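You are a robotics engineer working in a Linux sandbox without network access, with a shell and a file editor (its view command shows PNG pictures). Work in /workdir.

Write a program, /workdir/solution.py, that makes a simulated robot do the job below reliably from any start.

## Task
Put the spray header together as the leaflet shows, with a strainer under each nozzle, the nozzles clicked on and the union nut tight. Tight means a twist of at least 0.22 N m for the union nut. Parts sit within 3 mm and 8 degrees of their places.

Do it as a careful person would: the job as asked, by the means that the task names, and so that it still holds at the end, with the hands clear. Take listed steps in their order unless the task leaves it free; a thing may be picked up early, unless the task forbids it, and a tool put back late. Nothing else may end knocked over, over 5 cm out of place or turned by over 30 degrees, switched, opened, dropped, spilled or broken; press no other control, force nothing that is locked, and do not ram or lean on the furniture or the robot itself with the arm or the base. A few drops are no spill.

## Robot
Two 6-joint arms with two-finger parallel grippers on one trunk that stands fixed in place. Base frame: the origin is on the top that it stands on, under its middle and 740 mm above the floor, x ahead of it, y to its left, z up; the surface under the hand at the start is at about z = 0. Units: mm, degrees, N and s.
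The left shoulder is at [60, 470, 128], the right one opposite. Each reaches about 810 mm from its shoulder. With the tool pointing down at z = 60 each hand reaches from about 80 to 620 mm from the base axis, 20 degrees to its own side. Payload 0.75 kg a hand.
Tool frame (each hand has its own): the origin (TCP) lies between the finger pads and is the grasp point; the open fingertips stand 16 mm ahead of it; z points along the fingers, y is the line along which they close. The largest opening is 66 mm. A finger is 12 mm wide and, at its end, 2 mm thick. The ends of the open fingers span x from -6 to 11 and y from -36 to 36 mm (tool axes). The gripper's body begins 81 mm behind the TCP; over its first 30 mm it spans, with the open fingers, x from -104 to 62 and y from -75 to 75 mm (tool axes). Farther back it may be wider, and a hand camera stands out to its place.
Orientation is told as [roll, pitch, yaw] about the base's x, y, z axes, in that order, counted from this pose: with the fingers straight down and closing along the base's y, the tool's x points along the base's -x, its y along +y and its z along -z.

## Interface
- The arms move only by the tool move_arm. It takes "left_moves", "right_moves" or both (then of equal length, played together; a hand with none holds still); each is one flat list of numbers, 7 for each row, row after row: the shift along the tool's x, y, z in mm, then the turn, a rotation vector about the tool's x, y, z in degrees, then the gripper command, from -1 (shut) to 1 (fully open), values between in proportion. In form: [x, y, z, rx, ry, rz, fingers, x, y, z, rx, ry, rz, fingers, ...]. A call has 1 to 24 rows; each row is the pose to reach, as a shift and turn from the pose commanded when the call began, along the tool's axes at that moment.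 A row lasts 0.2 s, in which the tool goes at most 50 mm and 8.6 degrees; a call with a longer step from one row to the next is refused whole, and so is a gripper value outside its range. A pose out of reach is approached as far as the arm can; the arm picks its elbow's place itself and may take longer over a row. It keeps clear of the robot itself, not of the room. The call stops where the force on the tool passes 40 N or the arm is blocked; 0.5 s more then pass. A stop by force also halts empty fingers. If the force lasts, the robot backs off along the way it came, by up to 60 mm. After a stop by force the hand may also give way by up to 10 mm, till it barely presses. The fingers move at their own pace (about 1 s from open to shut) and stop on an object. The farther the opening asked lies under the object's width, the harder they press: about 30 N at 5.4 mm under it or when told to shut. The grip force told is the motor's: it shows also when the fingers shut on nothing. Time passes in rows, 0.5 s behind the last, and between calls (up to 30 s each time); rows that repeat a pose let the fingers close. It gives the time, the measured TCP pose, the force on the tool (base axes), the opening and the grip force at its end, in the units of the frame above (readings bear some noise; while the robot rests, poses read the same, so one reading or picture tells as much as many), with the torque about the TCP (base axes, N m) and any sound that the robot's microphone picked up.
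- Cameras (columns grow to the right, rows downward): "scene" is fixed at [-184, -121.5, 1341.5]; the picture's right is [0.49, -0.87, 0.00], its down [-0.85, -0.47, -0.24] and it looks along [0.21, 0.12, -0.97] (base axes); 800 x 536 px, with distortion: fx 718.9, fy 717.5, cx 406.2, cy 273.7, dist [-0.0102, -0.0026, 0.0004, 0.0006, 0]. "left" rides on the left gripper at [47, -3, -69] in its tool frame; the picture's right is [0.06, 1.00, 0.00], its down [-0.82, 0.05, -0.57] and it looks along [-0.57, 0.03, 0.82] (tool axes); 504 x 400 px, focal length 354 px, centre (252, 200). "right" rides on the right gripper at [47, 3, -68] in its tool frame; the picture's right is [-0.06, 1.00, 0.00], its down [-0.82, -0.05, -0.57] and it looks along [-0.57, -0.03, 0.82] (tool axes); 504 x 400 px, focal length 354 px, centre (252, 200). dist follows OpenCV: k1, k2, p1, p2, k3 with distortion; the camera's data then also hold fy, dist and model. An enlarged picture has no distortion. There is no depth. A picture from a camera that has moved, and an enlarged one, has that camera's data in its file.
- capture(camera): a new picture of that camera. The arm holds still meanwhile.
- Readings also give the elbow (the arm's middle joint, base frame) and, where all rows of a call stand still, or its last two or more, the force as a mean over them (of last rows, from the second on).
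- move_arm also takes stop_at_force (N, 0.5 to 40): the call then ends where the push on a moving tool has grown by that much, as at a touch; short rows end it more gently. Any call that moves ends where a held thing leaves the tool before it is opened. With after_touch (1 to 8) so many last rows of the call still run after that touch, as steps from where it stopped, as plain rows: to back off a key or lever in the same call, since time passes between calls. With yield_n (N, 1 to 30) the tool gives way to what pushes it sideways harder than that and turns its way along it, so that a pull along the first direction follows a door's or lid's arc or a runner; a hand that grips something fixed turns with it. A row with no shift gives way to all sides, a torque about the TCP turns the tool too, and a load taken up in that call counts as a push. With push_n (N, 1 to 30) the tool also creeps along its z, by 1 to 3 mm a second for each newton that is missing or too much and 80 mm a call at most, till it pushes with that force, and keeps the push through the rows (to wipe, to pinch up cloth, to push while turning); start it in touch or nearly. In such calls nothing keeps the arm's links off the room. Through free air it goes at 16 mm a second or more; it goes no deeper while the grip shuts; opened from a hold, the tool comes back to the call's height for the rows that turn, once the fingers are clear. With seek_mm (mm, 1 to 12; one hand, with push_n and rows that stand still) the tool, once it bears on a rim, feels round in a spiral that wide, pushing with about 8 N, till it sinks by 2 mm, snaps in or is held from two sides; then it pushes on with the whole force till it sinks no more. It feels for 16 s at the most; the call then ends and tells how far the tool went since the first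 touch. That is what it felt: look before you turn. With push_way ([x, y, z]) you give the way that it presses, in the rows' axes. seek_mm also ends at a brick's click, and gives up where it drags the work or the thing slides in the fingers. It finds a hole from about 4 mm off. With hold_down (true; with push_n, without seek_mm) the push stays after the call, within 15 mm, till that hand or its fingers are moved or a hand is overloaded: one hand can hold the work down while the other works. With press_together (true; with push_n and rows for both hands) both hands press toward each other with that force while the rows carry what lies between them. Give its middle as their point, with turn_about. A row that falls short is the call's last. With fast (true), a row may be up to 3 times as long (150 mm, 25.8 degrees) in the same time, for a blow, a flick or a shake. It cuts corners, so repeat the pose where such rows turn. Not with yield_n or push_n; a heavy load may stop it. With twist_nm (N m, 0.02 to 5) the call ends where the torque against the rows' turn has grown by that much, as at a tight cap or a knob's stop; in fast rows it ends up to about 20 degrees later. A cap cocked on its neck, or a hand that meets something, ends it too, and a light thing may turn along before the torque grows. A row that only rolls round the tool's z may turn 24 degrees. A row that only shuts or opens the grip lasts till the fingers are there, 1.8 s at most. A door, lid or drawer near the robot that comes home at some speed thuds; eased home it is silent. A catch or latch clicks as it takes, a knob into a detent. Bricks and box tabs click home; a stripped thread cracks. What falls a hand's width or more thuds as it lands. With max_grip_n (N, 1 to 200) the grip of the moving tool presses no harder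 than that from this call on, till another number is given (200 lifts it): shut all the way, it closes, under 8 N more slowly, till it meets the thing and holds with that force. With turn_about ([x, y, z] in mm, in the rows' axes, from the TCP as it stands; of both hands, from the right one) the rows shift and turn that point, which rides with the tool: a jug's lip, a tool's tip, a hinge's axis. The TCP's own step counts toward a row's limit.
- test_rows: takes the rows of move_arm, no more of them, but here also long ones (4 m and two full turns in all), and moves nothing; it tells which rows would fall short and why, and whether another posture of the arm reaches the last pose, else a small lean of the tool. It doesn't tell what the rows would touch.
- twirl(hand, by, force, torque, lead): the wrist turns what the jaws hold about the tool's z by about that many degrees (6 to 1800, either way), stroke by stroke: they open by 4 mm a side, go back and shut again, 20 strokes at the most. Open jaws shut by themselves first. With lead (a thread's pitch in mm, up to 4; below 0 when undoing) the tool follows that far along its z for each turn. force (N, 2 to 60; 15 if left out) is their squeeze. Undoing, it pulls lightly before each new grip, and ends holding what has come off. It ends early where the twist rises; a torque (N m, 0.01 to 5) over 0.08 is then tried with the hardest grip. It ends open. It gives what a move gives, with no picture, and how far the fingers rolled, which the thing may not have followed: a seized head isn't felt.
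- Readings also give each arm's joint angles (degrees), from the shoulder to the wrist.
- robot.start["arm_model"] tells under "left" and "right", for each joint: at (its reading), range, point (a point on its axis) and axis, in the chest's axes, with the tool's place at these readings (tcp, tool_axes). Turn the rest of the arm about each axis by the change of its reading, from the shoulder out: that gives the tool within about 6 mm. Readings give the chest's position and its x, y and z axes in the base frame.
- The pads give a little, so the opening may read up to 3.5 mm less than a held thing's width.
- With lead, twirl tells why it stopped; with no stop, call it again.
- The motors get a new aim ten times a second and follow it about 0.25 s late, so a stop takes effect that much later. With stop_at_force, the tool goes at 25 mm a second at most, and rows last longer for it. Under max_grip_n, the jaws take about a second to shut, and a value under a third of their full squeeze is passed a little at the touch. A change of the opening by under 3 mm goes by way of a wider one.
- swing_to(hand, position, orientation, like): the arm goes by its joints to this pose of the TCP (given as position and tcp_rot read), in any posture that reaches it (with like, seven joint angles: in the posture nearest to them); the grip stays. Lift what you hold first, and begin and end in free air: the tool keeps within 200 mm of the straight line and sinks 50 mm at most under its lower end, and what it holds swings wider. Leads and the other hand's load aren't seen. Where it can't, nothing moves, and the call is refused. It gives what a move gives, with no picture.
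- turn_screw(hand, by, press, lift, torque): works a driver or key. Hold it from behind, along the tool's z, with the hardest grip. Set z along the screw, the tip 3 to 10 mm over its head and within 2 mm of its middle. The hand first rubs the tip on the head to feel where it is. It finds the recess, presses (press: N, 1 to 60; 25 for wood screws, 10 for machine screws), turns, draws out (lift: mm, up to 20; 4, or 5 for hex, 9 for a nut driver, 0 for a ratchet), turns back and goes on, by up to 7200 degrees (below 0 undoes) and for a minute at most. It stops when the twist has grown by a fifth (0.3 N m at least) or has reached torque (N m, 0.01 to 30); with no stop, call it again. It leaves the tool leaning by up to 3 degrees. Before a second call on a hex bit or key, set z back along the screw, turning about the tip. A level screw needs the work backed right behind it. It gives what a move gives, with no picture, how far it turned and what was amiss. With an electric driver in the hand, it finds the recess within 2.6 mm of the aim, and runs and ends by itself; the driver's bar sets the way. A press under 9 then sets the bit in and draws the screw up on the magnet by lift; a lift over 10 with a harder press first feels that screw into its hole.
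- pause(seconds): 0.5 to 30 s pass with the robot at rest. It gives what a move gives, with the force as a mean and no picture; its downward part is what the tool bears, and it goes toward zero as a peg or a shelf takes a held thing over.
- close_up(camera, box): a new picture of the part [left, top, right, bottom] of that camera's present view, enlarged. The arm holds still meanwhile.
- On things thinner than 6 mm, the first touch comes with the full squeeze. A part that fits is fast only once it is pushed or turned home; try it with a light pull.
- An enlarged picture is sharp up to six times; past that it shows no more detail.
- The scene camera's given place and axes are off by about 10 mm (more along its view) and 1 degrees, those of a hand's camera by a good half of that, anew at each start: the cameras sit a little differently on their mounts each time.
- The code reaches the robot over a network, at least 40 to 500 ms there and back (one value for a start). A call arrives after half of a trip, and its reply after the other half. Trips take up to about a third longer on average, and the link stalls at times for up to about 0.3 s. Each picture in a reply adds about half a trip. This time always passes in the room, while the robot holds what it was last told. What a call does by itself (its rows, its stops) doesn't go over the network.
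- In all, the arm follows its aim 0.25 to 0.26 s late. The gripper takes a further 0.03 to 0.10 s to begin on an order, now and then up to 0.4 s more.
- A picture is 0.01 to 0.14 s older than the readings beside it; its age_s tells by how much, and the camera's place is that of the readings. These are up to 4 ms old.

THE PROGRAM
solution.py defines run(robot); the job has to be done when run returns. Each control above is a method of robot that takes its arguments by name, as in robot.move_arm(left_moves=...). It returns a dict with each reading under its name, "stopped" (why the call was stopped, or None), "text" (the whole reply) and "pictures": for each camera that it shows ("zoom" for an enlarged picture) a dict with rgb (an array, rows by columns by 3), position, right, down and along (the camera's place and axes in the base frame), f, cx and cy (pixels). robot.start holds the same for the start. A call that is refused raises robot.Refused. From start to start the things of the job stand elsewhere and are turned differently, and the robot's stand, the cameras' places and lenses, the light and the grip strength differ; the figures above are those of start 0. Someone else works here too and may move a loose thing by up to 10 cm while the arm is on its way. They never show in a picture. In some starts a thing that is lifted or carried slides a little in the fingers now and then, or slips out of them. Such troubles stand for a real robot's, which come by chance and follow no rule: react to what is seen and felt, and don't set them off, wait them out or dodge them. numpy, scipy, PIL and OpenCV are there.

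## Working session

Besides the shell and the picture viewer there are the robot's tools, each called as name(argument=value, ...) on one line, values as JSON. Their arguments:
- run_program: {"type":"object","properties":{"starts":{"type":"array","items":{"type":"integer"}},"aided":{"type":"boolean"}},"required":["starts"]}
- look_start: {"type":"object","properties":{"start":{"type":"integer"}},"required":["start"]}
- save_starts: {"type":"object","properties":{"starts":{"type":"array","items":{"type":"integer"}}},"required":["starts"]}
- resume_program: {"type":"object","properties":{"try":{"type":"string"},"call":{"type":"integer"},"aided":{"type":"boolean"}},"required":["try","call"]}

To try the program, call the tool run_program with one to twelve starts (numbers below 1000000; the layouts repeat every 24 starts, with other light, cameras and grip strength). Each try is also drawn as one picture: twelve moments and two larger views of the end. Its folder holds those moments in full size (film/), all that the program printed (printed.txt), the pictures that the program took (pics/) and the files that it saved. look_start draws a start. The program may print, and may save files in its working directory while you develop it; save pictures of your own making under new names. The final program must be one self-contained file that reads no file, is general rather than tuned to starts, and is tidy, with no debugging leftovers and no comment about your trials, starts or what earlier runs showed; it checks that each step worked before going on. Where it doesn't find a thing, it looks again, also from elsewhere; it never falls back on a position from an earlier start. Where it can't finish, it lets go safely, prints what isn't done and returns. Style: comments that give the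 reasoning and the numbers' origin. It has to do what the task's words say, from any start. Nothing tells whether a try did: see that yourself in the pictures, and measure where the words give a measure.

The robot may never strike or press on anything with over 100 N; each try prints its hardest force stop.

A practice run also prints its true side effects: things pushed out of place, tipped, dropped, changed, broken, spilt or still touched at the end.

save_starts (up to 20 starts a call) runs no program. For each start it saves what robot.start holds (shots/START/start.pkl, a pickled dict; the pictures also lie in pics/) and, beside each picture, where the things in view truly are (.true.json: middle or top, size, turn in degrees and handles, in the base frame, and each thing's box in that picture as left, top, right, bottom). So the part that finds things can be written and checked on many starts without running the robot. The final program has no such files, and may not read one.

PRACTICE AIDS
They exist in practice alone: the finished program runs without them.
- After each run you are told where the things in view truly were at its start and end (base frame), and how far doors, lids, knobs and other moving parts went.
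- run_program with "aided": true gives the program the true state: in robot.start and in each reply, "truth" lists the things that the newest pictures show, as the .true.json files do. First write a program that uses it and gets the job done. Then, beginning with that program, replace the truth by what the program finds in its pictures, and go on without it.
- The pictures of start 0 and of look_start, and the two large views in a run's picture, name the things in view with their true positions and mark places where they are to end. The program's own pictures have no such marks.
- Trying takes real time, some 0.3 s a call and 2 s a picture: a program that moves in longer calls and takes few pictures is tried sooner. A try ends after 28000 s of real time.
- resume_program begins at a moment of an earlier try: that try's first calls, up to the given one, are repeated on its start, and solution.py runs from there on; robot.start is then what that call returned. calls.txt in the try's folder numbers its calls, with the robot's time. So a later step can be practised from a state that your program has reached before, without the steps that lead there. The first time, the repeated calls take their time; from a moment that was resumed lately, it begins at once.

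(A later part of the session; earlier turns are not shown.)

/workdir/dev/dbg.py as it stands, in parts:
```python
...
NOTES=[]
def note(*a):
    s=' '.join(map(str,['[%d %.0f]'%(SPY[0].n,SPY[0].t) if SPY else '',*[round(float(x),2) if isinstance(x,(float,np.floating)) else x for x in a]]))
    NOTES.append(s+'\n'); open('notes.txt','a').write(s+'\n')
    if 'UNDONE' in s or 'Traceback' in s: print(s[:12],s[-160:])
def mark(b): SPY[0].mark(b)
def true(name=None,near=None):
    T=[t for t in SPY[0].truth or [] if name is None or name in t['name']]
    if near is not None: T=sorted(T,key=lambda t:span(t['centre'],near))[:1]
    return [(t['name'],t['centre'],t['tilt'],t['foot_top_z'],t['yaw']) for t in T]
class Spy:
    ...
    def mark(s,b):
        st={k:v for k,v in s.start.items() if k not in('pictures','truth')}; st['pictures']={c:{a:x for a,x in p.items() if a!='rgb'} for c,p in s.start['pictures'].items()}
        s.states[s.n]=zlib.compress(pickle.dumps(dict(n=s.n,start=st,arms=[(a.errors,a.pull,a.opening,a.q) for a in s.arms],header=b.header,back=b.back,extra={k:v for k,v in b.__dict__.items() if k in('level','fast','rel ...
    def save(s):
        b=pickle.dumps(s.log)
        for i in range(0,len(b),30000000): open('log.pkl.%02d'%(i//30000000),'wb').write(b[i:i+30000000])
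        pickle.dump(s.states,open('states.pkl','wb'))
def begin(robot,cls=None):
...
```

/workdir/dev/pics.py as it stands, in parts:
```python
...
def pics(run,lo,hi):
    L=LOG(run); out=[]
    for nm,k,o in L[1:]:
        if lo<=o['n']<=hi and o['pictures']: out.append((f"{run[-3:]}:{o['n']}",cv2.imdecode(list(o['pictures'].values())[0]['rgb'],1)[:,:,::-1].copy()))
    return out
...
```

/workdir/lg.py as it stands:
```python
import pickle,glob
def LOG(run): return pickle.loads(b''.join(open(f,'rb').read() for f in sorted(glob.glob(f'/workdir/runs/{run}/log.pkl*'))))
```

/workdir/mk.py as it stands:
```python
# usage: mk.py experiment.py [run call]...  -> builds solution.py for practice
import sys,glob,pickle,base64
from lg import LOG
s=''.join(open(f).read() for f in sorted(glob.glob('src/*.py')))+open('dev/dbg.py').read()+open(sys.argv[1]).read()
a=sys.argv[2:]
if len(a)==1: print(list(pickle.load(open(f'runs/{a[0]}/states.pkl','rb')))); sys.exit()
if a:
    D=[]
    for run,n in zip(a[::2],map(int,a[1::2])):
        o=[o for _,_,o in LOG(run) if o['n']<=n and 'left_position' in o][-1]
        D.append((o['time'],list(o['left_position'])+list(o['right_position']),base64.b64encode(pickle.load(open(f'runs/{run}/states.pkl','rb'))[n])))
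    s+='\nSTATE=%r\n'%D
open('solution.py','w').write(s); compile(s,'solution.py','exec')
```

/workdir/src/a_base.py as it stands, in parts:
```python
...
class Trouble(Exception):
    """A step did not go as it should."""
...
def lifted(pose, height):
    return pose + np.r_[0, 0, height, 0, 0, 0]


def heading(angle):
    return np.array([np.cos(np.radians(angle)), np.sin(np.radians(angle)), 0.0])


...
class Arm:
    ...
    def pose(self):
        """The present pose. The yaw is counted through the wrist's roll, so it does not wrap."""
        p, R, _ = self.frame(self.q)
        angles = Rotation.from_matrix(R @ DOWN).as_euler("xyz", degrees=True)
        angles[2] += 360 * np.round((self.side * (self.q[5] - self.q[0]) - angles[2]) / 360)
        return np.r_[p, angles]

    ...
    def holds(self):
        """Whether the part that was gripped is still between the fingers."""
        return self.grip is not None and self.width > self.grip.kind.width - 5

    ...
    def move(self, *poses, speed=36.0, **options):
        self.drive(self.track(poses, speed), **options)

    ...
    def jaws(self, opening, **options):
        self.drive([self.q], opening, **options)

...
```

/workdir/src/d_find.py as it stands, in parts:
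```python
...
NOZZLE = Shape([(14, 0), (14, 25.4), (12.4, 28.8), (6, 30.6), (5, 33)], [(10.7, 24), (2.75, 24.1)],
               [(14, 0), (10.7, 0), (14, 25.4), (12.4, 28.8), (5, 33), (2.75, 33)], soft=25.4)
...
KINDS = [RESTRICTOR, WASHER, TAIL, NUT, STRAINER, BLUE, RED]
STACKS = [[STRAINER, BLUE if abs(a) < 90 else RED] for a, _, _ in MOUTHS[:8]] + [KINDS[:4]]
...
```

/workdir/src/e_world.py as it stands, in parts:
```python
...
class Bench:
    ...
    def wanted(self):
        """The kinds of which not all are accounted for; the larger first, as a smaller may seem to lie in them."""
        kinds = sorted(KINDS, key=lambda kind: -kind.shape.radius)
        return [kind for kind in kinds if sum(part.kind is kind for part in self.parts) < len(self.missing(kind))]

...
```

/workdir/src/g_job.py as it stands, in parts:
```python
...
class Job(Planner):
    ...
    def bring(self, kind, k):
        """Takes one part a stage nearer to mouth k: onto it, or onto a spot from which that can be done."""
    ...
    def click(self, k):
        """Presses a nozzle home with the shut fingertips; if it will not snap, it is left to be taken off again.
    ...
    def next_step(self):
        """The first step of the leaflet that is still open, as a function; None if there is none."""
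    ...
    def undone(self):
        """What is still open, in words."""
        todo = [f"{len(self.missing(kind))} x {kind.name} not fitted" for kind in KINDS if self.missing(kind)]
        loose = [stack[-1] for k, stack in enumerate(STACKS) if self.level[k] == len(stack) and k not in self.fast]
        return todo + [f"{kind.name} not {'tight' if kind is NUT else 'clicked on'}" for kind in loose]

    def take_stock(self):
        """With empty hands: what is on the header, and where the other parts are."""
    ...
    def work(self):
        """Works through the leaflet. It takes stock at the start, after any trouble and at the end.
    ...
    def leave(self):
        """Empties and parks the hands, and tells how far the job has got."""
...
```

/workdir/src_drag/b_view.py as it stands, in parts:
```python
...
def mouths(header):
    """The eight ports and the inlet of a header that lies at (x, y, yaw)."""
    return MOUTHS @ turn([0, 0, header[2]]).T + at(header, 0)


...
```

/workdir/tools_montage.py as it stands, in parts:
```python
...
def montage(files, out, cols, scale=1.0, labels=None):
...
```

```bash
cd /workdir; cat dev/dbg.py; cat ed.py; cat dev/nn.py dev/pics.py dev/drops.py; for r in 043_start12 043_start18 043_start16 043_start20 043_start19; do python3 mk.py dev/d4.py $r; done
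```

```text
import time,pickle,base64,zlib,traceback
np.set_printoptions(precision=2,suppress=True,linewidth=200)
SPY=[]
NOTES=[]
def note(*a):
    s=' '.join(map(str,['[%d %.0f]'%(SPY[0].n,SPY[0].t) if SPY else '',*[round(float(x),2) if isinstance(x,(float,np.floating)) else x for x in a]]))
    NOTES.append(s+'\n'); open('notes.txt','a').write(s+'\n')
    if 'UNDONE' in s or 'Traceback' in s: print(s[:12],s[-160:])
def mark(b): SPY[0].mark(b)
def true(name=None,near=None):
    T=[t for t in SPY[0].truth or [] if name is None or name in t['name']]
    if near is not None: T=sorted(T,key=lambda t:span(t['centre'],near))[:1]
    return [(t['name'],t['centre'],t['tilt'],t['foot_top_z'],t['yaw']) for t in T]
class Spy:
    def __init__(s,robot,state=None):
        s.r=robot; s.start=state['start'] if state else robot.start; [p.setdefault('rgb',np.zeros((2,2,3),np.uint8)) for p in s.start['pictures'].values()]; s.Refused=robot.Refused; s.log=[('start',{},s.slim(s.start))]; s.n=state['n'] if state else 0; s.truth=robot.start.get('truth'); s.t=0; SPY.append(s); s.arms=[]; s.bench=None; s.states={}
    def slim(s,o):
        d={a:b for a,b in o.items() if a not in('pictures',)}
        d['pictures']={c:{a:(b if a!='rgb' else cv2.imencode('.png',b)[1]) for a,b in p.items()} for c,p in o.get('pictures',{}).items()}
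        if d['pictures']: d['cal']={a.hand:(a.errors.copy(),a.width) for a in getattr(s,'arms',[])}
        d['n']=s.__dict__.get('n',0)
        return d
    def __getattr__(s,name):
        if name=='arms': return []
        def f(**k):
            t0=time.time(); o=getattr(s.r,name)(**k); s.n+=1; t1=time.time(); d=s.slim(o); d['wall']=(t0,t1,time.process_time(),list(o.get('pictures',{})))
            if name=='move_arm': d['pictures']={}
            s.log.append((name,k,d)); s.truth=o.get('truth',s.truth); s.t=o.get('time',s.t)
            return o
        return f
    def mark(s,b):
        st={k:v for k,v in s.start.items() if k not in('pictures','truth')}; st['pictures']={c:{a:x for a,x in p.items() if a!='rgb'} for c,p in s.start['pictures'].items()}
        s.states[s.n]=zlib.compress(pickle.dumps(dict(n=s.n,start=st,arms=[(a.errors,a.pull,a.opening,a.q) for a in s.arms],header=b.header,back=b.back,extra={k:v for k,v in b.__dict__.items() if k in('level','fast','relayed','begun','draws')},parts=[(KINDS.index(p.kind),{k:v for k,v in p.__dict__.items() if k!='kind'}) for p in b.parts])))
    def save(s):
        b=pickle.dumps(s.log)
        for i in range(0,len(b),30000000): open('log.pkl.%02d'%(i//30000000),'wb').write(b[i:i+30000000])
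        pickle.dump(s.states,open('states.pkl','wb'))
def begin(robot,cls=None):
    cls=cls or Bench
    state=pickle.loads(zlib.decompress(base64.b64decode(min(STATE,key=lambda x:abs(x[0]-robot.start['time']))[2]))) if 'STATE' in globals() else None
    r=Spy(robot,state)
    if state:
        for p in r.start['pictures'].values(): p['rgb']=np.zeros((2,2,3),np.uint8)
    arms=r.arms=[Arm(r,h) for h in('left','right')]
    if state:
        o=robot.pause(seconds=0.5); r.n+=1
        for a,x in zip(arms,state['arms']): a.errors,a.pull,a.opening,a.q=x; a.take(o)
        b=cls(arms,state['header']); b.back=state['back']; b.__dict__.update(state.get('extra',{}))
        for k,d in state['parts']: p=Part(KINDS[k],None); p.__dict__.update(d); b.parts.append(p)
    else:
        for a in arms: withdraw(a)
        b=cls(arms,calibrate(arms))
    return r,b
def sub(f,*pairs):
    f='/workdir/'+(f if '/' in f else 'src/'+f); s=open(f).read()
    for a,b in zip(pairs[::2],pairs[1::2]):
        assert s.count(a)==1,(f,s.count(a),a); s=s.replace(a,b)
    open(f,'w').write(s)
def between(f,a,b,new):
    f='/workdir/'+(f if '/' in f else 'src/'+f); s=open(f).read(); i=s.index(a); j=s.index(b,i) if b else len(s)
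    open(f,'w').write(s[:i]+new+s[j:])
# nn.py run lo hi : compact notes
import re,sys
a=sys.argv[1:]
while a:
    run,lo,hi=a[0],int(a[1]),int(a[2]); a=a[3:]; print('==',run)
    for l in open(f'/workdir/runs/{run}/notes.txt'):
        m=re.match(r'\[(\d+) \d+\]',l)
        if not m or not lo<=int(m[1])<=hi or 'inspect' in l: continue
        m=re.match(r'\[(\d+) \d+\] found (.*?) \[(.*?)\] (\d+) (\S+) (\S+) (.*)',l)
        if m and (m[4]=='0' and float(m[3].split()[2])<23 or float(m[6])<.5 and not re.search(r'\], (\d\d+), ',l)): continue
        l=re.sub(r'^\[(\d+) \d+\]',r'\1',l.rstrip())
        l=re.sub(r'\[[-\d. ,]+\]',lambda m:'['+' '.join('%.0f'%float(x) for x in m[0][1:-1].replace(',',' ').split())+']',l)
        l=l.replace('array','').replace("'",'').replace('flow restrictor','restr').replace('jet strainer','str').replace(' nozzle','').replace('hose ','')
        print(l[:130])
import sys; sys.path[:0]=['/workdir']; from lg import LOG
# pics.py run lo hi [cols] : the program's pictures between two calls
exec(open('/workdir/dev/off.py').read())
def pics(run,lo,hi):
    L=LOG(run); out=[]
    for nm,k,o in L[1:]:
        if lo<=o['n']<=hi and o['pictures']: out.append((f"{run[-3:]}:{o['n']}",cv2.imdecode(list(o['pictures'].values())[0]['rgb'],1)[:,:,::-1].copy()))
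    return out
if __name__=='__main__':
    a=sys.argv[1:]; P=[]
    while a: P+=pics(a[0],int(a[1]),int(a[2])); a=a[3:]
    montage([p[1] for p in P],'tmp/m.png',min(len(P),4 if len(P)<13 else 6),1 if len(P)<13 else .66,[p[0] for p in P])
import re,sys,glob
for run in sys.argv[1:]:
    ls=open(f'{run}/notes.txt').read().split('\n'); print('==',run[5:])
    for i,l in enumerate(ls):
        if 'DROP' in l or 'TROUBLE' in l or 'UNDONE' in l:
            l=re.sub(r'^\[(\d+) \d+\]',r'\1',l)
            l=re.sub(r'\[[-\d. ,]+\]',lambda m:'['+' '.join('%.0f'%float(x) for x in m[0][1:-1].replace(',',' ').split()[:3])+']',l)
            l=l.replace('array','').replace("'",'').replace('flow restrictor','restr').replace('jet strainer','str').replace(' nozzle','').replace('hose ','').replace('TROUBLE','T')
            print(l[:140])
[50, 88, 91, 137, 150, 258, 292, 334, 362, 386, 405, 430, 506, 548, 591, 623, 659, 693, 727, 750, 771, 793, 804, 816, 913, 1050, 1086, 1101, 1130, 1143, 1196, 1217, 1230, 1256, 1269, 1280, 1440, 1465, 1652, 1838, 2022]
[50, 84, 108, 134, 148, 258, 347, 399, 422, 452, 544, 559, 603, 646, 677, 708, 747, 779, 803, 825, 849, 872, 885, 907, 921, 933, 1068, 1230, 1397, 1561]
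[50, 86, 99, 206, 222, 326, 342, 447]
[50, 85, 109, 134, 146, 259, 267, 378, 386, 498, 506, 619]
[50, 86, 88, 135, 145, 266, 284, 405, 469]
```

```bash
cd /workdir; cat > dev/d5.py <<'E'
def run(robot):
    r,b=begin(robot,Job)
    try:
        b.begun=True
        b.take_stock(); note('WANTED',[k.name for k in b.wanted()]); p0=sum(b.level)+len(b.fast); troubles=0
        for i in range(7):
            try:
                mark(b); b.next_step()()
            except (Trouble,ValueError) as t:
                note("TROUBLE", t, [t for t in true() if t[2] > 10]); troubles+=1
                if troubles>1 or 'was found' in str(t): break
                b.take_stock(); note('WANTED',[k.name for k in b.wanted()])
            if sum(b.level)+len(b.fast)>p0 and not any(p.tilt for p in b.parts): break
        b.leave(); note('UNDONE',b.undone()[:2])
    except Exception: note(traceback.format_exc())
    finally:
        r.save(); open('notes.txt','w').write(''.join(NOTES))
E
python3 mk.py dev/d5.py 043_start16 99 043_start18 933 043_start12 1280; python3 dev/drops.py runs/043_start16 runs/043_start18 runs/043_start12 runs/043_start19; ls runs/045_start16 runs/044_start15; python3 dev/nn.py 045_start16 0 2000 | tail -30
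```

```text
== 043_start16
97 DROP restr [277 158 124]
99 T dropped [(restr, [210 170 8], 90, [-1 17], 152.0)]
222 T something is in the way beside the restr [(restr, [210 170 8], 90, [-1 17], 152.0)]
342 T something is in the way beside the restr [(restr, [210 170 8], 90, [-1 17], 152.0)]
463 T something is in the way beside the restr [(restr, [210 170 8], 90, [-1 17], 152.0)]
463 UNDONE stop True [1 x restr not fitted]
== 043_start18
146 DROP tail [298 66 124]
148 T dropped [(tail, [332 100 13], 96, [-9 36], 131.0)]
559 T the left hand came too close to the robot []
931 DROP blue [282 62 89]
933 T dropped []
1081 T the place for the blue is not where it was []
1243 T the place for the blue is not where it was []
1411 T the place for the blue is not where it was []
1574 T the place for the blue is not where it was []
1574 UNDONE stop True [2 x blue not fitted]
== 043_start12
91 T the restr is not at [294 77] []
148 DROP restr [281 94 127]
150 T dropped [(restr, [277 36 8], 90, [0 16], -3.0)]
814 DROP blue [210 -187 123]
816 T dropped [(restr, [179 77 38], 180, [24 52], 73.0), (blue, [50 -255 14], 90, [-4 31], 128.0)]
935 T the place for the blue is not where it was [(restr, [179 77 38], 180, [24 52], 73.0), (blue, [50 -255 14], 90, [-4 31], 128.0)]
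1278 DROP red [227 193 97]
1280 T dropped [(restr, [179 77 38], 180, [24 52], 73.0), (red, [226 195 50], 17, [29 72], 92.0)]
1477 T the place for the red is not where it was [(restr, [179 77 38], 180, [24 52], 73.0), (red, [226 195 50], 17, [29 72], 92.0)]
1665 T the place for the red is not where it was [(restr, [179 77 38], 180, [24 52], 73.0), (red, [226 195 50], 17, [29 72], 92.0)]
1850 T the place for the red is not where it was [(restr, [179 77 38], 180, [24 52], 73.0), (red, [226 195 50], 17, [29 72], 92.0)]
2034 T the place for the red is not where it was [(restr, [179 77 38], 180, [24 52], 73.0), (red, [226 195 50], 17, [29 72], 92.0)]
2034 UNDONE stop True [3 x red not fitted]
== 043_start19
88 T the restr is not at [268 153] []
143 DROP restr [197 86 123]
145 T dropped [(restr, [381 57 8], 90, [-1 17], -104.0)]
284 T the left hand was stopped: stopped in row 8 (left hand): the held thing left the tool; the commanded pose is now the measured one [(re
478 T the right hand came too close to the robot [(restr, [83 -57 8], 90, [-3 19], 134.0)]
478 UNDONE stop True [1 x restr not fitted]
runs/044_start15:
calls.txt
film
film.png
log.pkl.00
log.pkl.01
log.pkl.02
log.pkl.03
notes.txt
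pics
printed.txt
solution.py
states.pkl

runs/045_start16:
calls.txt
film
film.png
log.pkl.00
log.pkl.01
log.pkl.02
notes.txt
pics
printed.txt
solution.py
states.pkl
206 found restr [232 119 8] 90 49 0.9 [(restr, [226 122 8], 90)]
206 WANTED []
209 pick restr left 0 [232 119 14 0 0 -4] 0.92 [-1 0 0] Drag 0
221   on top 1.6 11.8 [(restr, [225 123 8], 90, [-1 17], 137.0)]
222   dragged [7 110 0] [5 101 -13 -1 -1 -0] 5.6 [(str, [218 281 16], 0, [4 28], 83.0)]
225   stands 0.0 [250 229 8] 90 37 [(str, [218 281 16], 0, [4 28], 83.0)]
225 TROUBLE the restr did not stay where it was put [(restr, [225 141 8], 90, [0 16], 135.0)]
329 found restr [230 138 8] 90 45 1.03 [(restr, [225 141 8], 90)]
329 WANTED []
332 pick restr left 0 [230 138 14 0 0 -4] 0.95 [-0 0 0] Drag 0
344   on top 1.69 11.9 [(restr, [225 140 8], 90, [-1 17], 135.0)]
345   dragged [6 90 0] [5 88 -13 -0 0 0] -2.8 [(restr, [225 162 8], 90, [-3 19], 123.0)]
348   stands 0.0 [234 239 8] 90 33 [(str, [218 281 16], 0, [4 28], 83.0)]
348 TROUBLE the restr did not stay where it was put [(restr, [225 162 8], 90, [-3 19], 123.0)]
452 found restr [231 158 8] 90 34 0.89 [(restr, [225 162 8], 90)]
452 WANTED []
455 pick restr left 0 [231 158 14 0 0 -4] 0.88 [-1 0 0] Drag 0
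466   on top 1.47 11.3 [(restr, [226 160 8], 90, [-3 19], 122.0)]
467   dragged [5 70 0] [3 68 -11 -0 -0 -1] -2.7 [(restr, [225 178 8], 90, [-2 18], -58.0)]
470   stands 0.0 [236 242 8] 90 22 [(str, [218 281 16], 0, [4 28], 83.0)]
470 TROUBLE the restr did not stay where it was put [(restr, [225 178 8], 90, [-2 18], -58.0)]
574 found restr [230 174 8] 90 30 0.86 [(restr, [225 178 8], 90)]
574 WANTED []
576 pick restr left 0 [230 174 14 0 0 -19] 0.93 [-1 1 0] Drag 0
587   on top 1.82 10.8 [(restr, [224 178 8], 90, [-2 17], -58.0)]
588   dragged [16 47 0] [15 47 -3 -0 0 0] -2.2 [(restr, [225 208 8], 90, [-3 19], 100.0)]
591   stands 0.55 [228 212 32] 90 18 [(restr, [225 207 8], 90, [-3 19], 100.0)]
609 pick restr left 40 [227 212 30 0 -50 -162] 0.3 [5 -1 -10] Grip -12
609 TROUBLE the restr is not at [214 208] [(restr, [225 207 8], 90, [-3 19], 100.0)]
609 UNDONE stop True [1 x restr not fitted]
```

resume_program(try="043_start16", call=99, aided=true)

```text
start 16: the program ran to its end; ended at 673 s after 329 calls; force stops 0; side effects: none; picture: runs/047_start16/film.png
truly, at the start (base frame, mm): spray header middle [217.0, 54.0, 20.0], turned -93.0 degrees; jet strainer middle [93.0, 342.0, 16.0], turned 83.0 degrees; jet strainer middle [137.0, 336.0, 16.0], turned 83.0 degrees; jet strainer middle [180.0, 331.0, 16.0], turned 83.0 degrees; jet strainer middle [224.0, 325.0, 16.0], turned 83.0 degrees; jet strainer middle [87.0, 298.0, 16.0], turned 83.0 degrees; jet strainer middle [131.0, 293.0, 16.0], turned 83.0 degrees; jet strainer middle [175.0, 287.0, 16.0], turned 83.0 degrees; jet strainer middle [218.0, 281.0, 16.0], turned 83.0 degrees; flow restrictor middle [355.0, 208.0, 14.0], turned 103.0 degrees; sealing washer middle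 [321.0, 155.0, 4.0], turned 87.0 degrees; hose tail middle [343.0, 65.0, 22.0], turned 111.0 degrees; red nozzle middle [115.0, -21.0, 17.0], turned 87.0 degrees; blue nozzle middle [332.0, -160.0, 17.0], turned 109.0 degrees; blue nozzle middle [91.0, -254.0, 17.0], turned 125.0 degrees; red nozzle middle [97.0, -78.0, 17.0], turned 64.0 degrees
truly, at the end (base frame, mm): spray header middle [217.0, 54.0, 20.0], turned -93.0 degrees; jet strainer middle [93.0, 342.0, 16.0], turned 83.0 degrees; jet strainer middle [137.0, 336.0, 16.0], turned 83.0 degrees; jet strainer middle [180.0, 331.0, 16.0], turned 83.0 degrees; jet strainer middle [224.0, 325.0, 16.0], turned 83.0 degrees; jet strainer middle [87.0, 298.0, 16.0], turned 83.0 degrees; jet strainer middle [131.0, 293.0, 16.0], turned 83.0 degrees; jet strainer middle [175.0, 287.0, 16.0], turned 83.0 degrees; jet strainer middle [218.0, 281.0, 16.0], turned 83.0 degrees; flow restrictor middle [218.0, 53.0, 38.0], turned 122.0 degrees; sealing washer middle [321.0, 155.0, 4.0], turned 87.0 degrees; hose tail middle [343.0, 65.0, 22.0], turned 111.0 degrees; red nozzle middle [115.0, -21.0, 17.0], turned 87.0 degrees; blue nozzle middle [332.0, -160.0, 17.0], turned 109.0 degrees; blue nozzle middle [91.0, -254.0, 17.0], turned 125.0 degrees; red nozzle middle [97.0, -78.0, 17.0], turned 64.0 degrees
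Not done: 1 x washer not fitted; 1 x hose tail not fitted; 1 x union nut not fitted; 8 x strainer not fitted; 4 x blue nozzle not fitted; 4 x red nozzle not fitted.
[428 673] UN [428 673] UNDONE ['1 x washer not fitted', '1 x hose tail not fitted']
```

```bash
cd /workdir; r=$(ls runs | tail -1); python3 dev/nn.py $r 0 3000 | tail -40
```

```text
== 047_start16
206 found restr [232 119 8] 90 49 0.93 [(restr, [226 122 8], 90)]
206 WANTED []
212 pick restr left 90 [232 119 4 0 0 -5] 0.91 [-2 1 0] Pinch -4
224   felt -2.7 [(restr, [226 122 8], 90, [0 16], 138.0)]
225   grip 29.6 [0 -0 -3 -0 -0]
230 put [100 100 0] [100 100 1 0 0 81] 0.78
237 put [120 60 0] [120 60 1 0 0 81] 0.83
243 put [100 140 0] [100 140 1 0 0 -9] 0.32
252 put [120 180 0] [120 180 1 0 0 81] 0.35
255 put [60 120 0] [60 120 1 0 0 36] 0
268   stands 0.09 0.97 [49 121 8] 90 86 [(restr, [46 123 8], 90, [-2 17], 178.0)]
276 pick restr left 70 [49 121 5 0 -20 -94] 1.08 [0 1 0] Grip 0
288   felt -3.07 [(restr, [46 123 8], 90, [-2 17], 178.0)]
289   grip 14.8 [2 -0 -3 0 -0]
292 put [100 100 0] [100 100 2 0 -20 -90] 0.8
299 put [120 60 0] [120 60 2 0 -20 -45] 0.8
305 put [100 140 0] [100 140 2 0 -20 -135] 0.31
314 put [120 180 0] [120 180 2 0 -20 -45] 0.34
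317 put [60 120 0] [60 120 2 0 -20 -90] 0
329   stands 1.14 1.08 [61 118 8] 90 90 [(restr, [57 119 8], 90, [-2 17], -179.0)]
333 pick restr left 40 [61 117 6 0 -50 -90] 1.09 [0 -1 0] Grip 0
347   felt -3.13 [(restr, [57 119 8], 90, [-2 17], -179.0)]
348   grip 14.5 [-1 0 -3 0 -1]
352 put [120 80 0] [124 77 14 0 40 -216] 0.88
358 put [100 40 0] [102 35 14 0 40 -250] 1.06
362 put [120 120 0] [125 118 14 0 40 -200] 0.66
370 put [80 80 0] [83 76 14 0 40 -237] 0.2
373 put [120 160 0] [125 160 14 0 40 -184] 0.47
378 put [80 120 0] [84 118 14 0 40 -207] 0.07
389 put [80 160 0] [85 160 14 0 40 -176] 0
403   stands 0.67 0.87 [84 159 14] 0 0 [(restr, [79 161 14], 0, [0 28], 105.0)]
406 pick restr left 0 [84 159 19 0 0 -86] 0.93 [-0 1 0] Grip 0
412   grip 14.8 [-1 1 -3 -0 0]
414 fit 8 0 [220 52 40 0 0 -69] 0.9 [0 0 0]
415   held [-2 0 16] 0 0.84 [1 1 1 1 1] [-1 0 1 1]
419   over [0 -2 19 0 -0] [(restr, [218 53 58], 0, [44 72], 122.0)]
424   seat 1.13 False [(restr, [217 54 40], 0, [26 54], 122.0)]
427   fitted 0.9 [(restr, [218 53 38], 0, [24 52], 122.0)]
428 UNDONE [1 x washer not fitted, 1 x tail not fitted]
```

```bash
cd /workdir; export OMP_NUM_THREADS=1; cat > tmp/v.py <<'E'
import sys; sys.argv=['x']; exec(open('/workdir/dev/pics.py').read().split("if __name__")[0])
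P=pics('047_start16',204,213)+pics('047_start16',268,268)+pics('047_start16',276,276)+pics('047_start16',333,333)+pics('047_start16',403,403)+pics('047_start16',415,415)
print([p[0] for p in P])
montage([p[1] for p in P],'tmp/m.png',4,1,[p[0] for p in P])
E
python3 tmp/v.py
```

```text
['t16:205', 't16:206', 't16:212', 't16:268', 't16:276', 't16:333', 't16:403', 't16:415']
```

View /workdir/tmp/m.png

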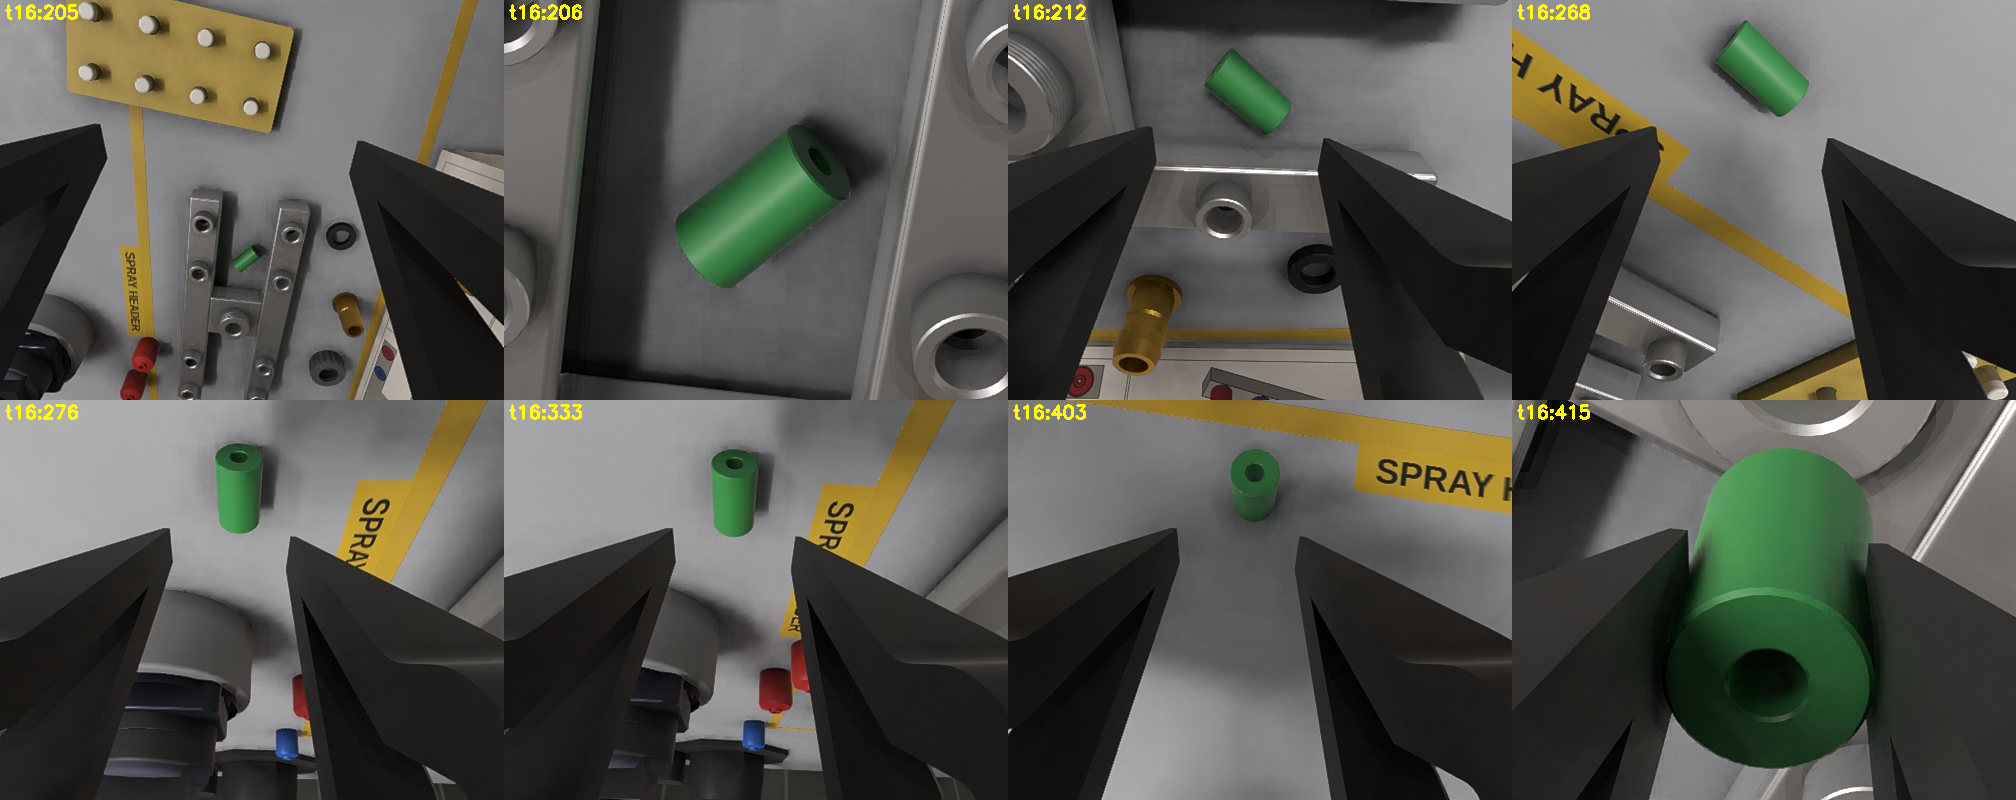

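resume_program(try="043_start18", call=933, aided=true)

```text
start 18: the program ran to its end; ended at 1482 s after 115 calls; force stops 2, the hardest at 63 N; side effects: none; picture: runs/048_start18/film.png
truly, at the start (base frame, mm): spray header middle [231.0, 115.0, 20.0], turned -85.0 degrees; jet strainer middle [155.0, 375.0, 16.0], turned 82.0 degrees; jet strainer middle [198.0, 369.0, 16.0], turned 82.0 degrees; jet strainer middle [242.0, 363.0, 16.0], turned 82.0 degrees; jet strainer middle [285.0, 357.0, 16.0], turned 82.0 degrees; jet strainer middle [149.0, 332.0, 16.0], turned 82.0 degrees; jet strainer middle [192.0, 326.0, 16.0], turned 82.0 degrees; jet strainer middle [236.0, 320.0, 16.0], turned 82.0 degrees; jet strainer middle [279.0, 314.0, 16.0], turned 82.0 degrees; flow restrictor middle [358.0, 242.0, 14.0], turned 82.0 degrees; sealing washer middle [337.0, 161.0, 4.0], turned 79.0 degrees; hose tail middle [360.0, 66.0, 22.0], turned 84.0 degrees; red nozzle middle [88.0, -76.0, 17.0], turned 94.0 degrees; blue nozzle middle [157.0, -104.0, 17.0], turned 114.0 degrees; blue nozzle middle [156.0, -229.0, 17.0], turned 74.0 degrees; red nozzle middle [94.0, -13.0, 17.0], turned 105.0 degrees
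truly, at the end (base frame, mm): spray header middle [231.0, 115.0, 20.0], turned -85.0 degrees; jet strainer middle [154.0, 378.0, 16.0], turned 81.0 degrees; jet strainer middle [198.0, 371.0, 16.0], turned 81.0 degrees; jet strainer middle [241.0, 364.0, 16.0], turned 81.0 degrees; jet strainer middle [284.0, 357.0, 16.0], turned 81.0 degrees; jet strainer middle [262.0, 237.0, 36.0], turned 79.0 degrees; jet strainer middle [191.0, 328.0, 16.0], turned 81.0 degrees; jet strainer middle [234.0, 321.0, 16.0], turned 81.0 degrees; jet strainer middle [278.0, 314.0, 16.0], turned 81.0 degrees; flow restrictor middle [231.0, 115.0, 38.0], turned 24.0 degrees; sealing washer middle [232.0, 115.0, 44.0], turned 46.0 degrees; hose tail middle [327.0, 10.0, 13.0], turned 158.0 degrees; red nozzle middle [88.0, -76.0, 17.0], turned 94.0 degrees; blue nozzle middle [157.0, -104.0, 17.0], turned 114.0 degrees; blue nozzle middle [156.0, -229.0, 17.0], turned 74.0 degrees; red nozzle middle [94.0, -13.0, 17.0], turned 105.0 degrees
Not done: 5 x strainer not fitted; 2 x blue nozzle not fitted; 4 x red nozzle not fitted.
[1048 1482]  [1048 1482] UNDONE ['5 x strainer not fitted', '2 x blue nozzle not fitted']
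```

```bash
cd /workdir; head -c 2500 runs/048_start18/notes.txt; tail -5 runs/048_start18/notes.txt | cut -c1-300; head -3 runs/048_start18/calls.txt; grep -n -i "stop" runs/048_start18/calls.txt | head
```

```text
[944 1353] inspect 0 1 {0: 0.9, 1: 0.03, 2: 0.0}
[945 1353] inspect 1 1 {0: 0.87, 1: 0.0, 2: 0.0}
[946 1353] inspect 2 1 {0: 0.9, 1: 0.16, 2: 0.0}
[947 1353] inspect 3 1 {0: 0.83, 1: 0.15, 2: 0.0}
[948 1353] inspect 4 2 {1: 0.0, 2: 0.0}
[949 1353] inspect 5 2 {1: 0.0, 2: 0.0}
[950 1353] inspect 8 4 {3: 0.0, 4: 0.35}
[953 1361] inspect 4 2 {1: 0.0, 2: 0.0}
[954 1361] inspect 5 2 {1: 0.02, 2: 0.0}
[955 1361] inspect 6 1 {0: 0.92, 1: 0.0, 2: 0.0}
[956 1361] inspect 7 1 {0: 0.91, 1: 0.0, 2: 0.0}
[959 1368] inspect 4 2 {1: 0.09, 2: 0.0}
[960 1368] inspect 5 2 {1: 0.0, 2: 0.0}
[961 1368] inspect 8 4 {3: 0.0, 4: 0.36}
[964 1374] inspect 4 2 {1: 0.0, 2: 0.0}
[965 1374] inspect 5 2 {1: 0.02, 2: 0.0}
[966 1374] inspect 8 4 {3: 0.0, 4: 0.37}
[969 1378] inspect 4 2 {1: 0.0, 2: 0.0}
[970 1378] inspect 5 2 {1: 0.0, 2: 0.0}
[971 1378] inspect 8 4 {3: 0.0, 4: 0.4}
[974 1382] inspect 4 2 {1: 0.22, 2: 0.0}
[975 1382] inspect 5 2 {1: 0.0, 2: 0.0}
[976 1382] inspect 8 4 {3: 0.0, 4: 0.37}
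[979 1388] inspect 4 2 {1: 0.0, 2: 0.0}
[980 1388] inspect 5 2 {1: 0.0, 2: 0.0}
[981 1388] inspect 8 4 {3: 0.0, 4: 0.26}
[984 1392] inspect 4 2 {1: 0.07, 2: 0.0}
[985 1392] inspect 8 4 {3: 0.0, 4: 0.27}
[988 1395] found blue nozzle [239.26  19.98  16.5 ] 0 0 0.89 []
[989 1395] found red nozzle [ 97.54 -16.04  16.5 ] 0 0 0.85 [('red nozzle', [94.0, -13.0, 17.0], 0)]
[992 1400] found strainer [238.34 316.77  16.  ] 0 0 0.76 [('jet strainer', [236.0, 320.0, 16.0], 0)]
[993 1400] found strainer [282.2  310.61  16.  ] 0 0 0.79 [('jet strainer', [279.0, 314.0, 16.0], 0)]
[994 1400] found strainer [194.42 322.85  16.  ] 0 0 0.71 [('jet strainer', [192.0, 326.0, 16.0], 0)]
[995 1400] found strainer [150.65 328.94  16.  ] 0 0 0.76 [('jet strainer', [149.0, 332.0, 16.0], 0)]
[996 1400] found strainer [288.26 354.39  16.  ] 0 0 0.77 [('jet strainer', [285.0, 357.0, 16.0], 0)]
[999 1406] found blue nozzle [ 159.32 -109.43   16.5 ] 0 0 0.89 [('blue nozzle', [157.0, -104.0, 17.0], 0)]
[1000 1406] found red nozzle [  80.58 -175.72   16.5 ] 0 0 0.87 []
[1001 1406] found red nozzle [ 90.2  -81.43  16.5 ] 0 0 0.92 [('red nozzle', [88.0, -76.0, 17.0], 0)]
[1002 1406] found red nozzle [284.94 -80.45  16.5 ] 0 0 0.8 []
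[1015 1440] found strainer [200.54 366.7   16.  ] 0 0 0.77 [('jet strainer', [198.0, 369.0, 16.0], 0)]
[1015 1440] WANTED []
[1025 1449] pick strainer left 0 [150.65 328.94  19.     0.     0.   -47.27] 0.86 [ 0.56 -0.66  0.  ] Grip 0
[1032 1459]   grip 10.7 [-0.33 -0.03 -1.24  0.15  0.15]
[1034 146[1035 1462]   held [-0.24  0.   13.76] 0 0.78 [0.78 0.78 0.49 0.78 0.78] [-0.26  0.04 -0.42  0.42]
[1039 1469]   over [ 0.23  0.94 16.08  0.06  0.1 ] [('jet strainer', [262.0, 238.0, 52.0], 0, [40.0, 64.0], 79.0)]
[1044 1476]   seat 0.18 False [('jet strainer', [262.0, 237.0, 36.0], 0, [24.0, 48.0], 79.0)]
[1047 1478]   fitted 0.84 [('jet strainer', [262.0, 237.0, 36.0], 0, [24.0, 48.0], 79.0)]
[1048 1482] UNDONE ['5 x strainer not fitted', '2 x blue nozzle not fitted']
1 2.4 s move_arm
2 4.3 s move_arm
3 8.3 s move_arm
```

View /workdir/runs/048_start18/film.png

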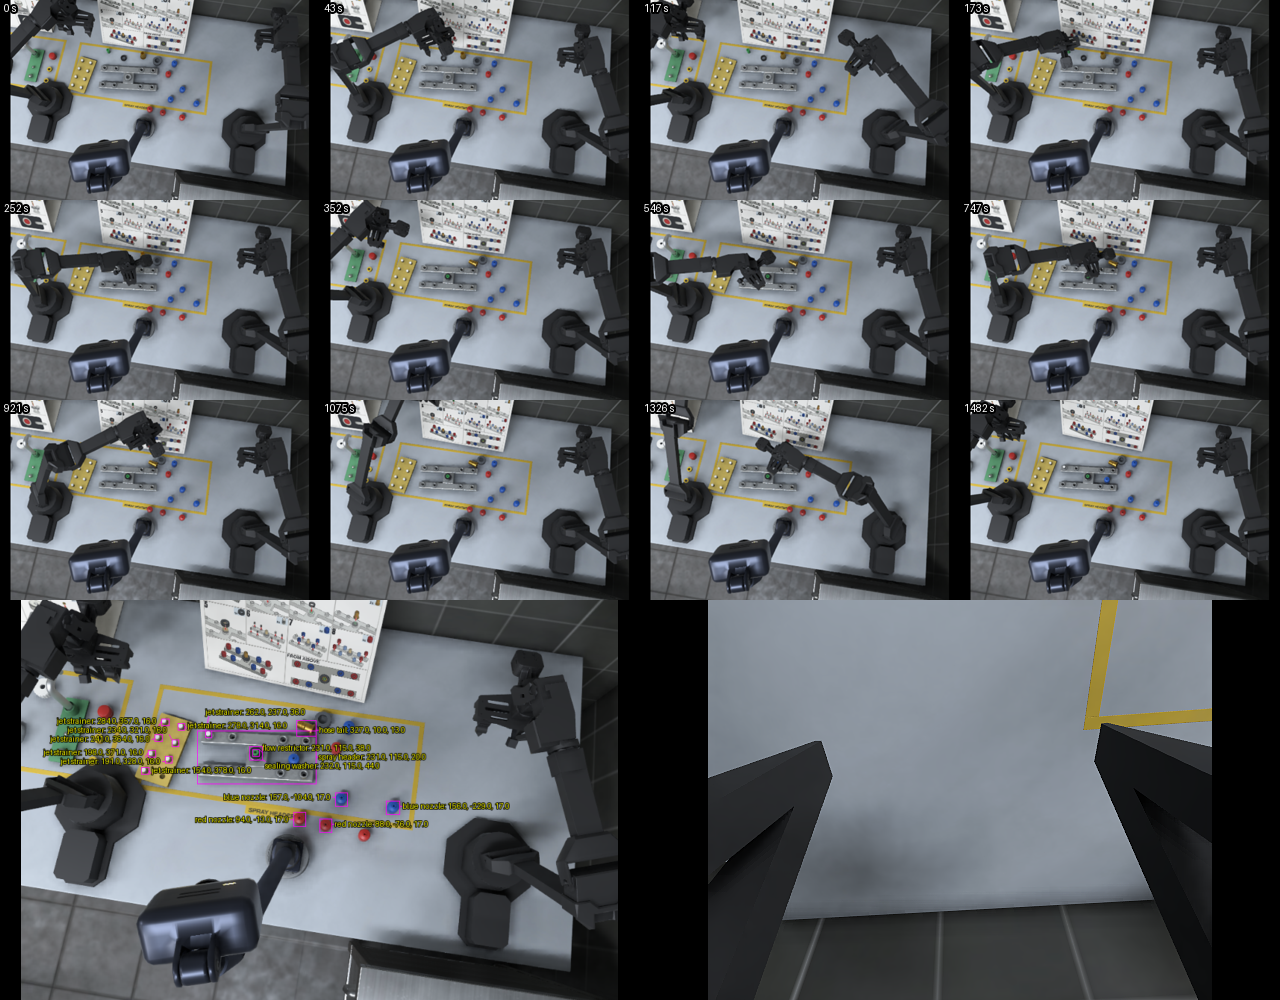

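```bash
cd /workdir; cat > dev/d6.py <<'E'
class Stop(BaseException): pass
def run(robot):
    r,b=begin(robot,Job)
    try:
        rng=np.random.default_rng(int(abs(b.header[0])*1000))
        def next_step(self):
            order = np.argsort(-mouths(self.header)[:, 1])
            if DROPS[0]>=3 and not any(p.tilt for p in self.parts) and not self.wanted() and not self.relayed and sum(self.level)+len(self.fast)>seen[-1]+1: raise Stop
            for kind in KINDS[4:]:
                for k in order:
                    stack, level = STACKS[k], self.level[k]
                    if stack[level:level + 1] == [kind]:
                        return lambda: self.bring(kind, k)
                    if stack[-1] is kind and level == len(stack) and k not in self.fast:
                        return lambda: self.click(k)
            raise Stop
        Job.next_step=next_step
        enter=Job.enter; DROPS=[0]; done=set()
        def enter2(s,arm,home,attempt):
            key=tuple(np.round(home[:2]/25)); n=sum(s.level)
            if arm.grip.kind.shape is NOZZLE and DROPS[0]<3 and n not in done:
                done.add(n); DROPS[0]+=1
                off=rng.uniform(3,12)*heading(rng.uniform(0,360)); arm.move(lifted(home,24+rng.uniform(8,40))+np.r_[off,0,0,0])
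                g=arm.grip; arm.grip=None; arm.jaws(60); arm.move(lifted(arm.pose(),40)); arm.jaws(0); arm.grip=g
                note('DROP',g.kind.name,off,true('nozzle',home)); raise Trouble('dropped')
            return enter(s,arm,home,attempt)
        Job.enter=enter2
        ts=Job.take_stock; seen=[]
        def take_stock(s):
            seen.append(sum(s.level)+len(s.fast))
            if len(seen)>3 and seen[-4]==seen[-1]: raise Stop
            if not any(a.holds() for a in s.arms): mark(s)
            ts(s); note('WANTED',[k.name for k in s.wanted()])
        Job.take_stock=take_stock
        b.work(); b.leave(); note('UNDONE',b.undone())
    except Stop: note('UNDONE stop',len(seen)>3 and seen[-4]==seen[-1],b.undone()[4:])
    except Exception: note(traceback.format_exc())
    finally:
        r.save(); open('notes.txt','w').write(''.join(NOTES))
E
python3 mk.py dev/d6.py
```

```text
(no output)
```

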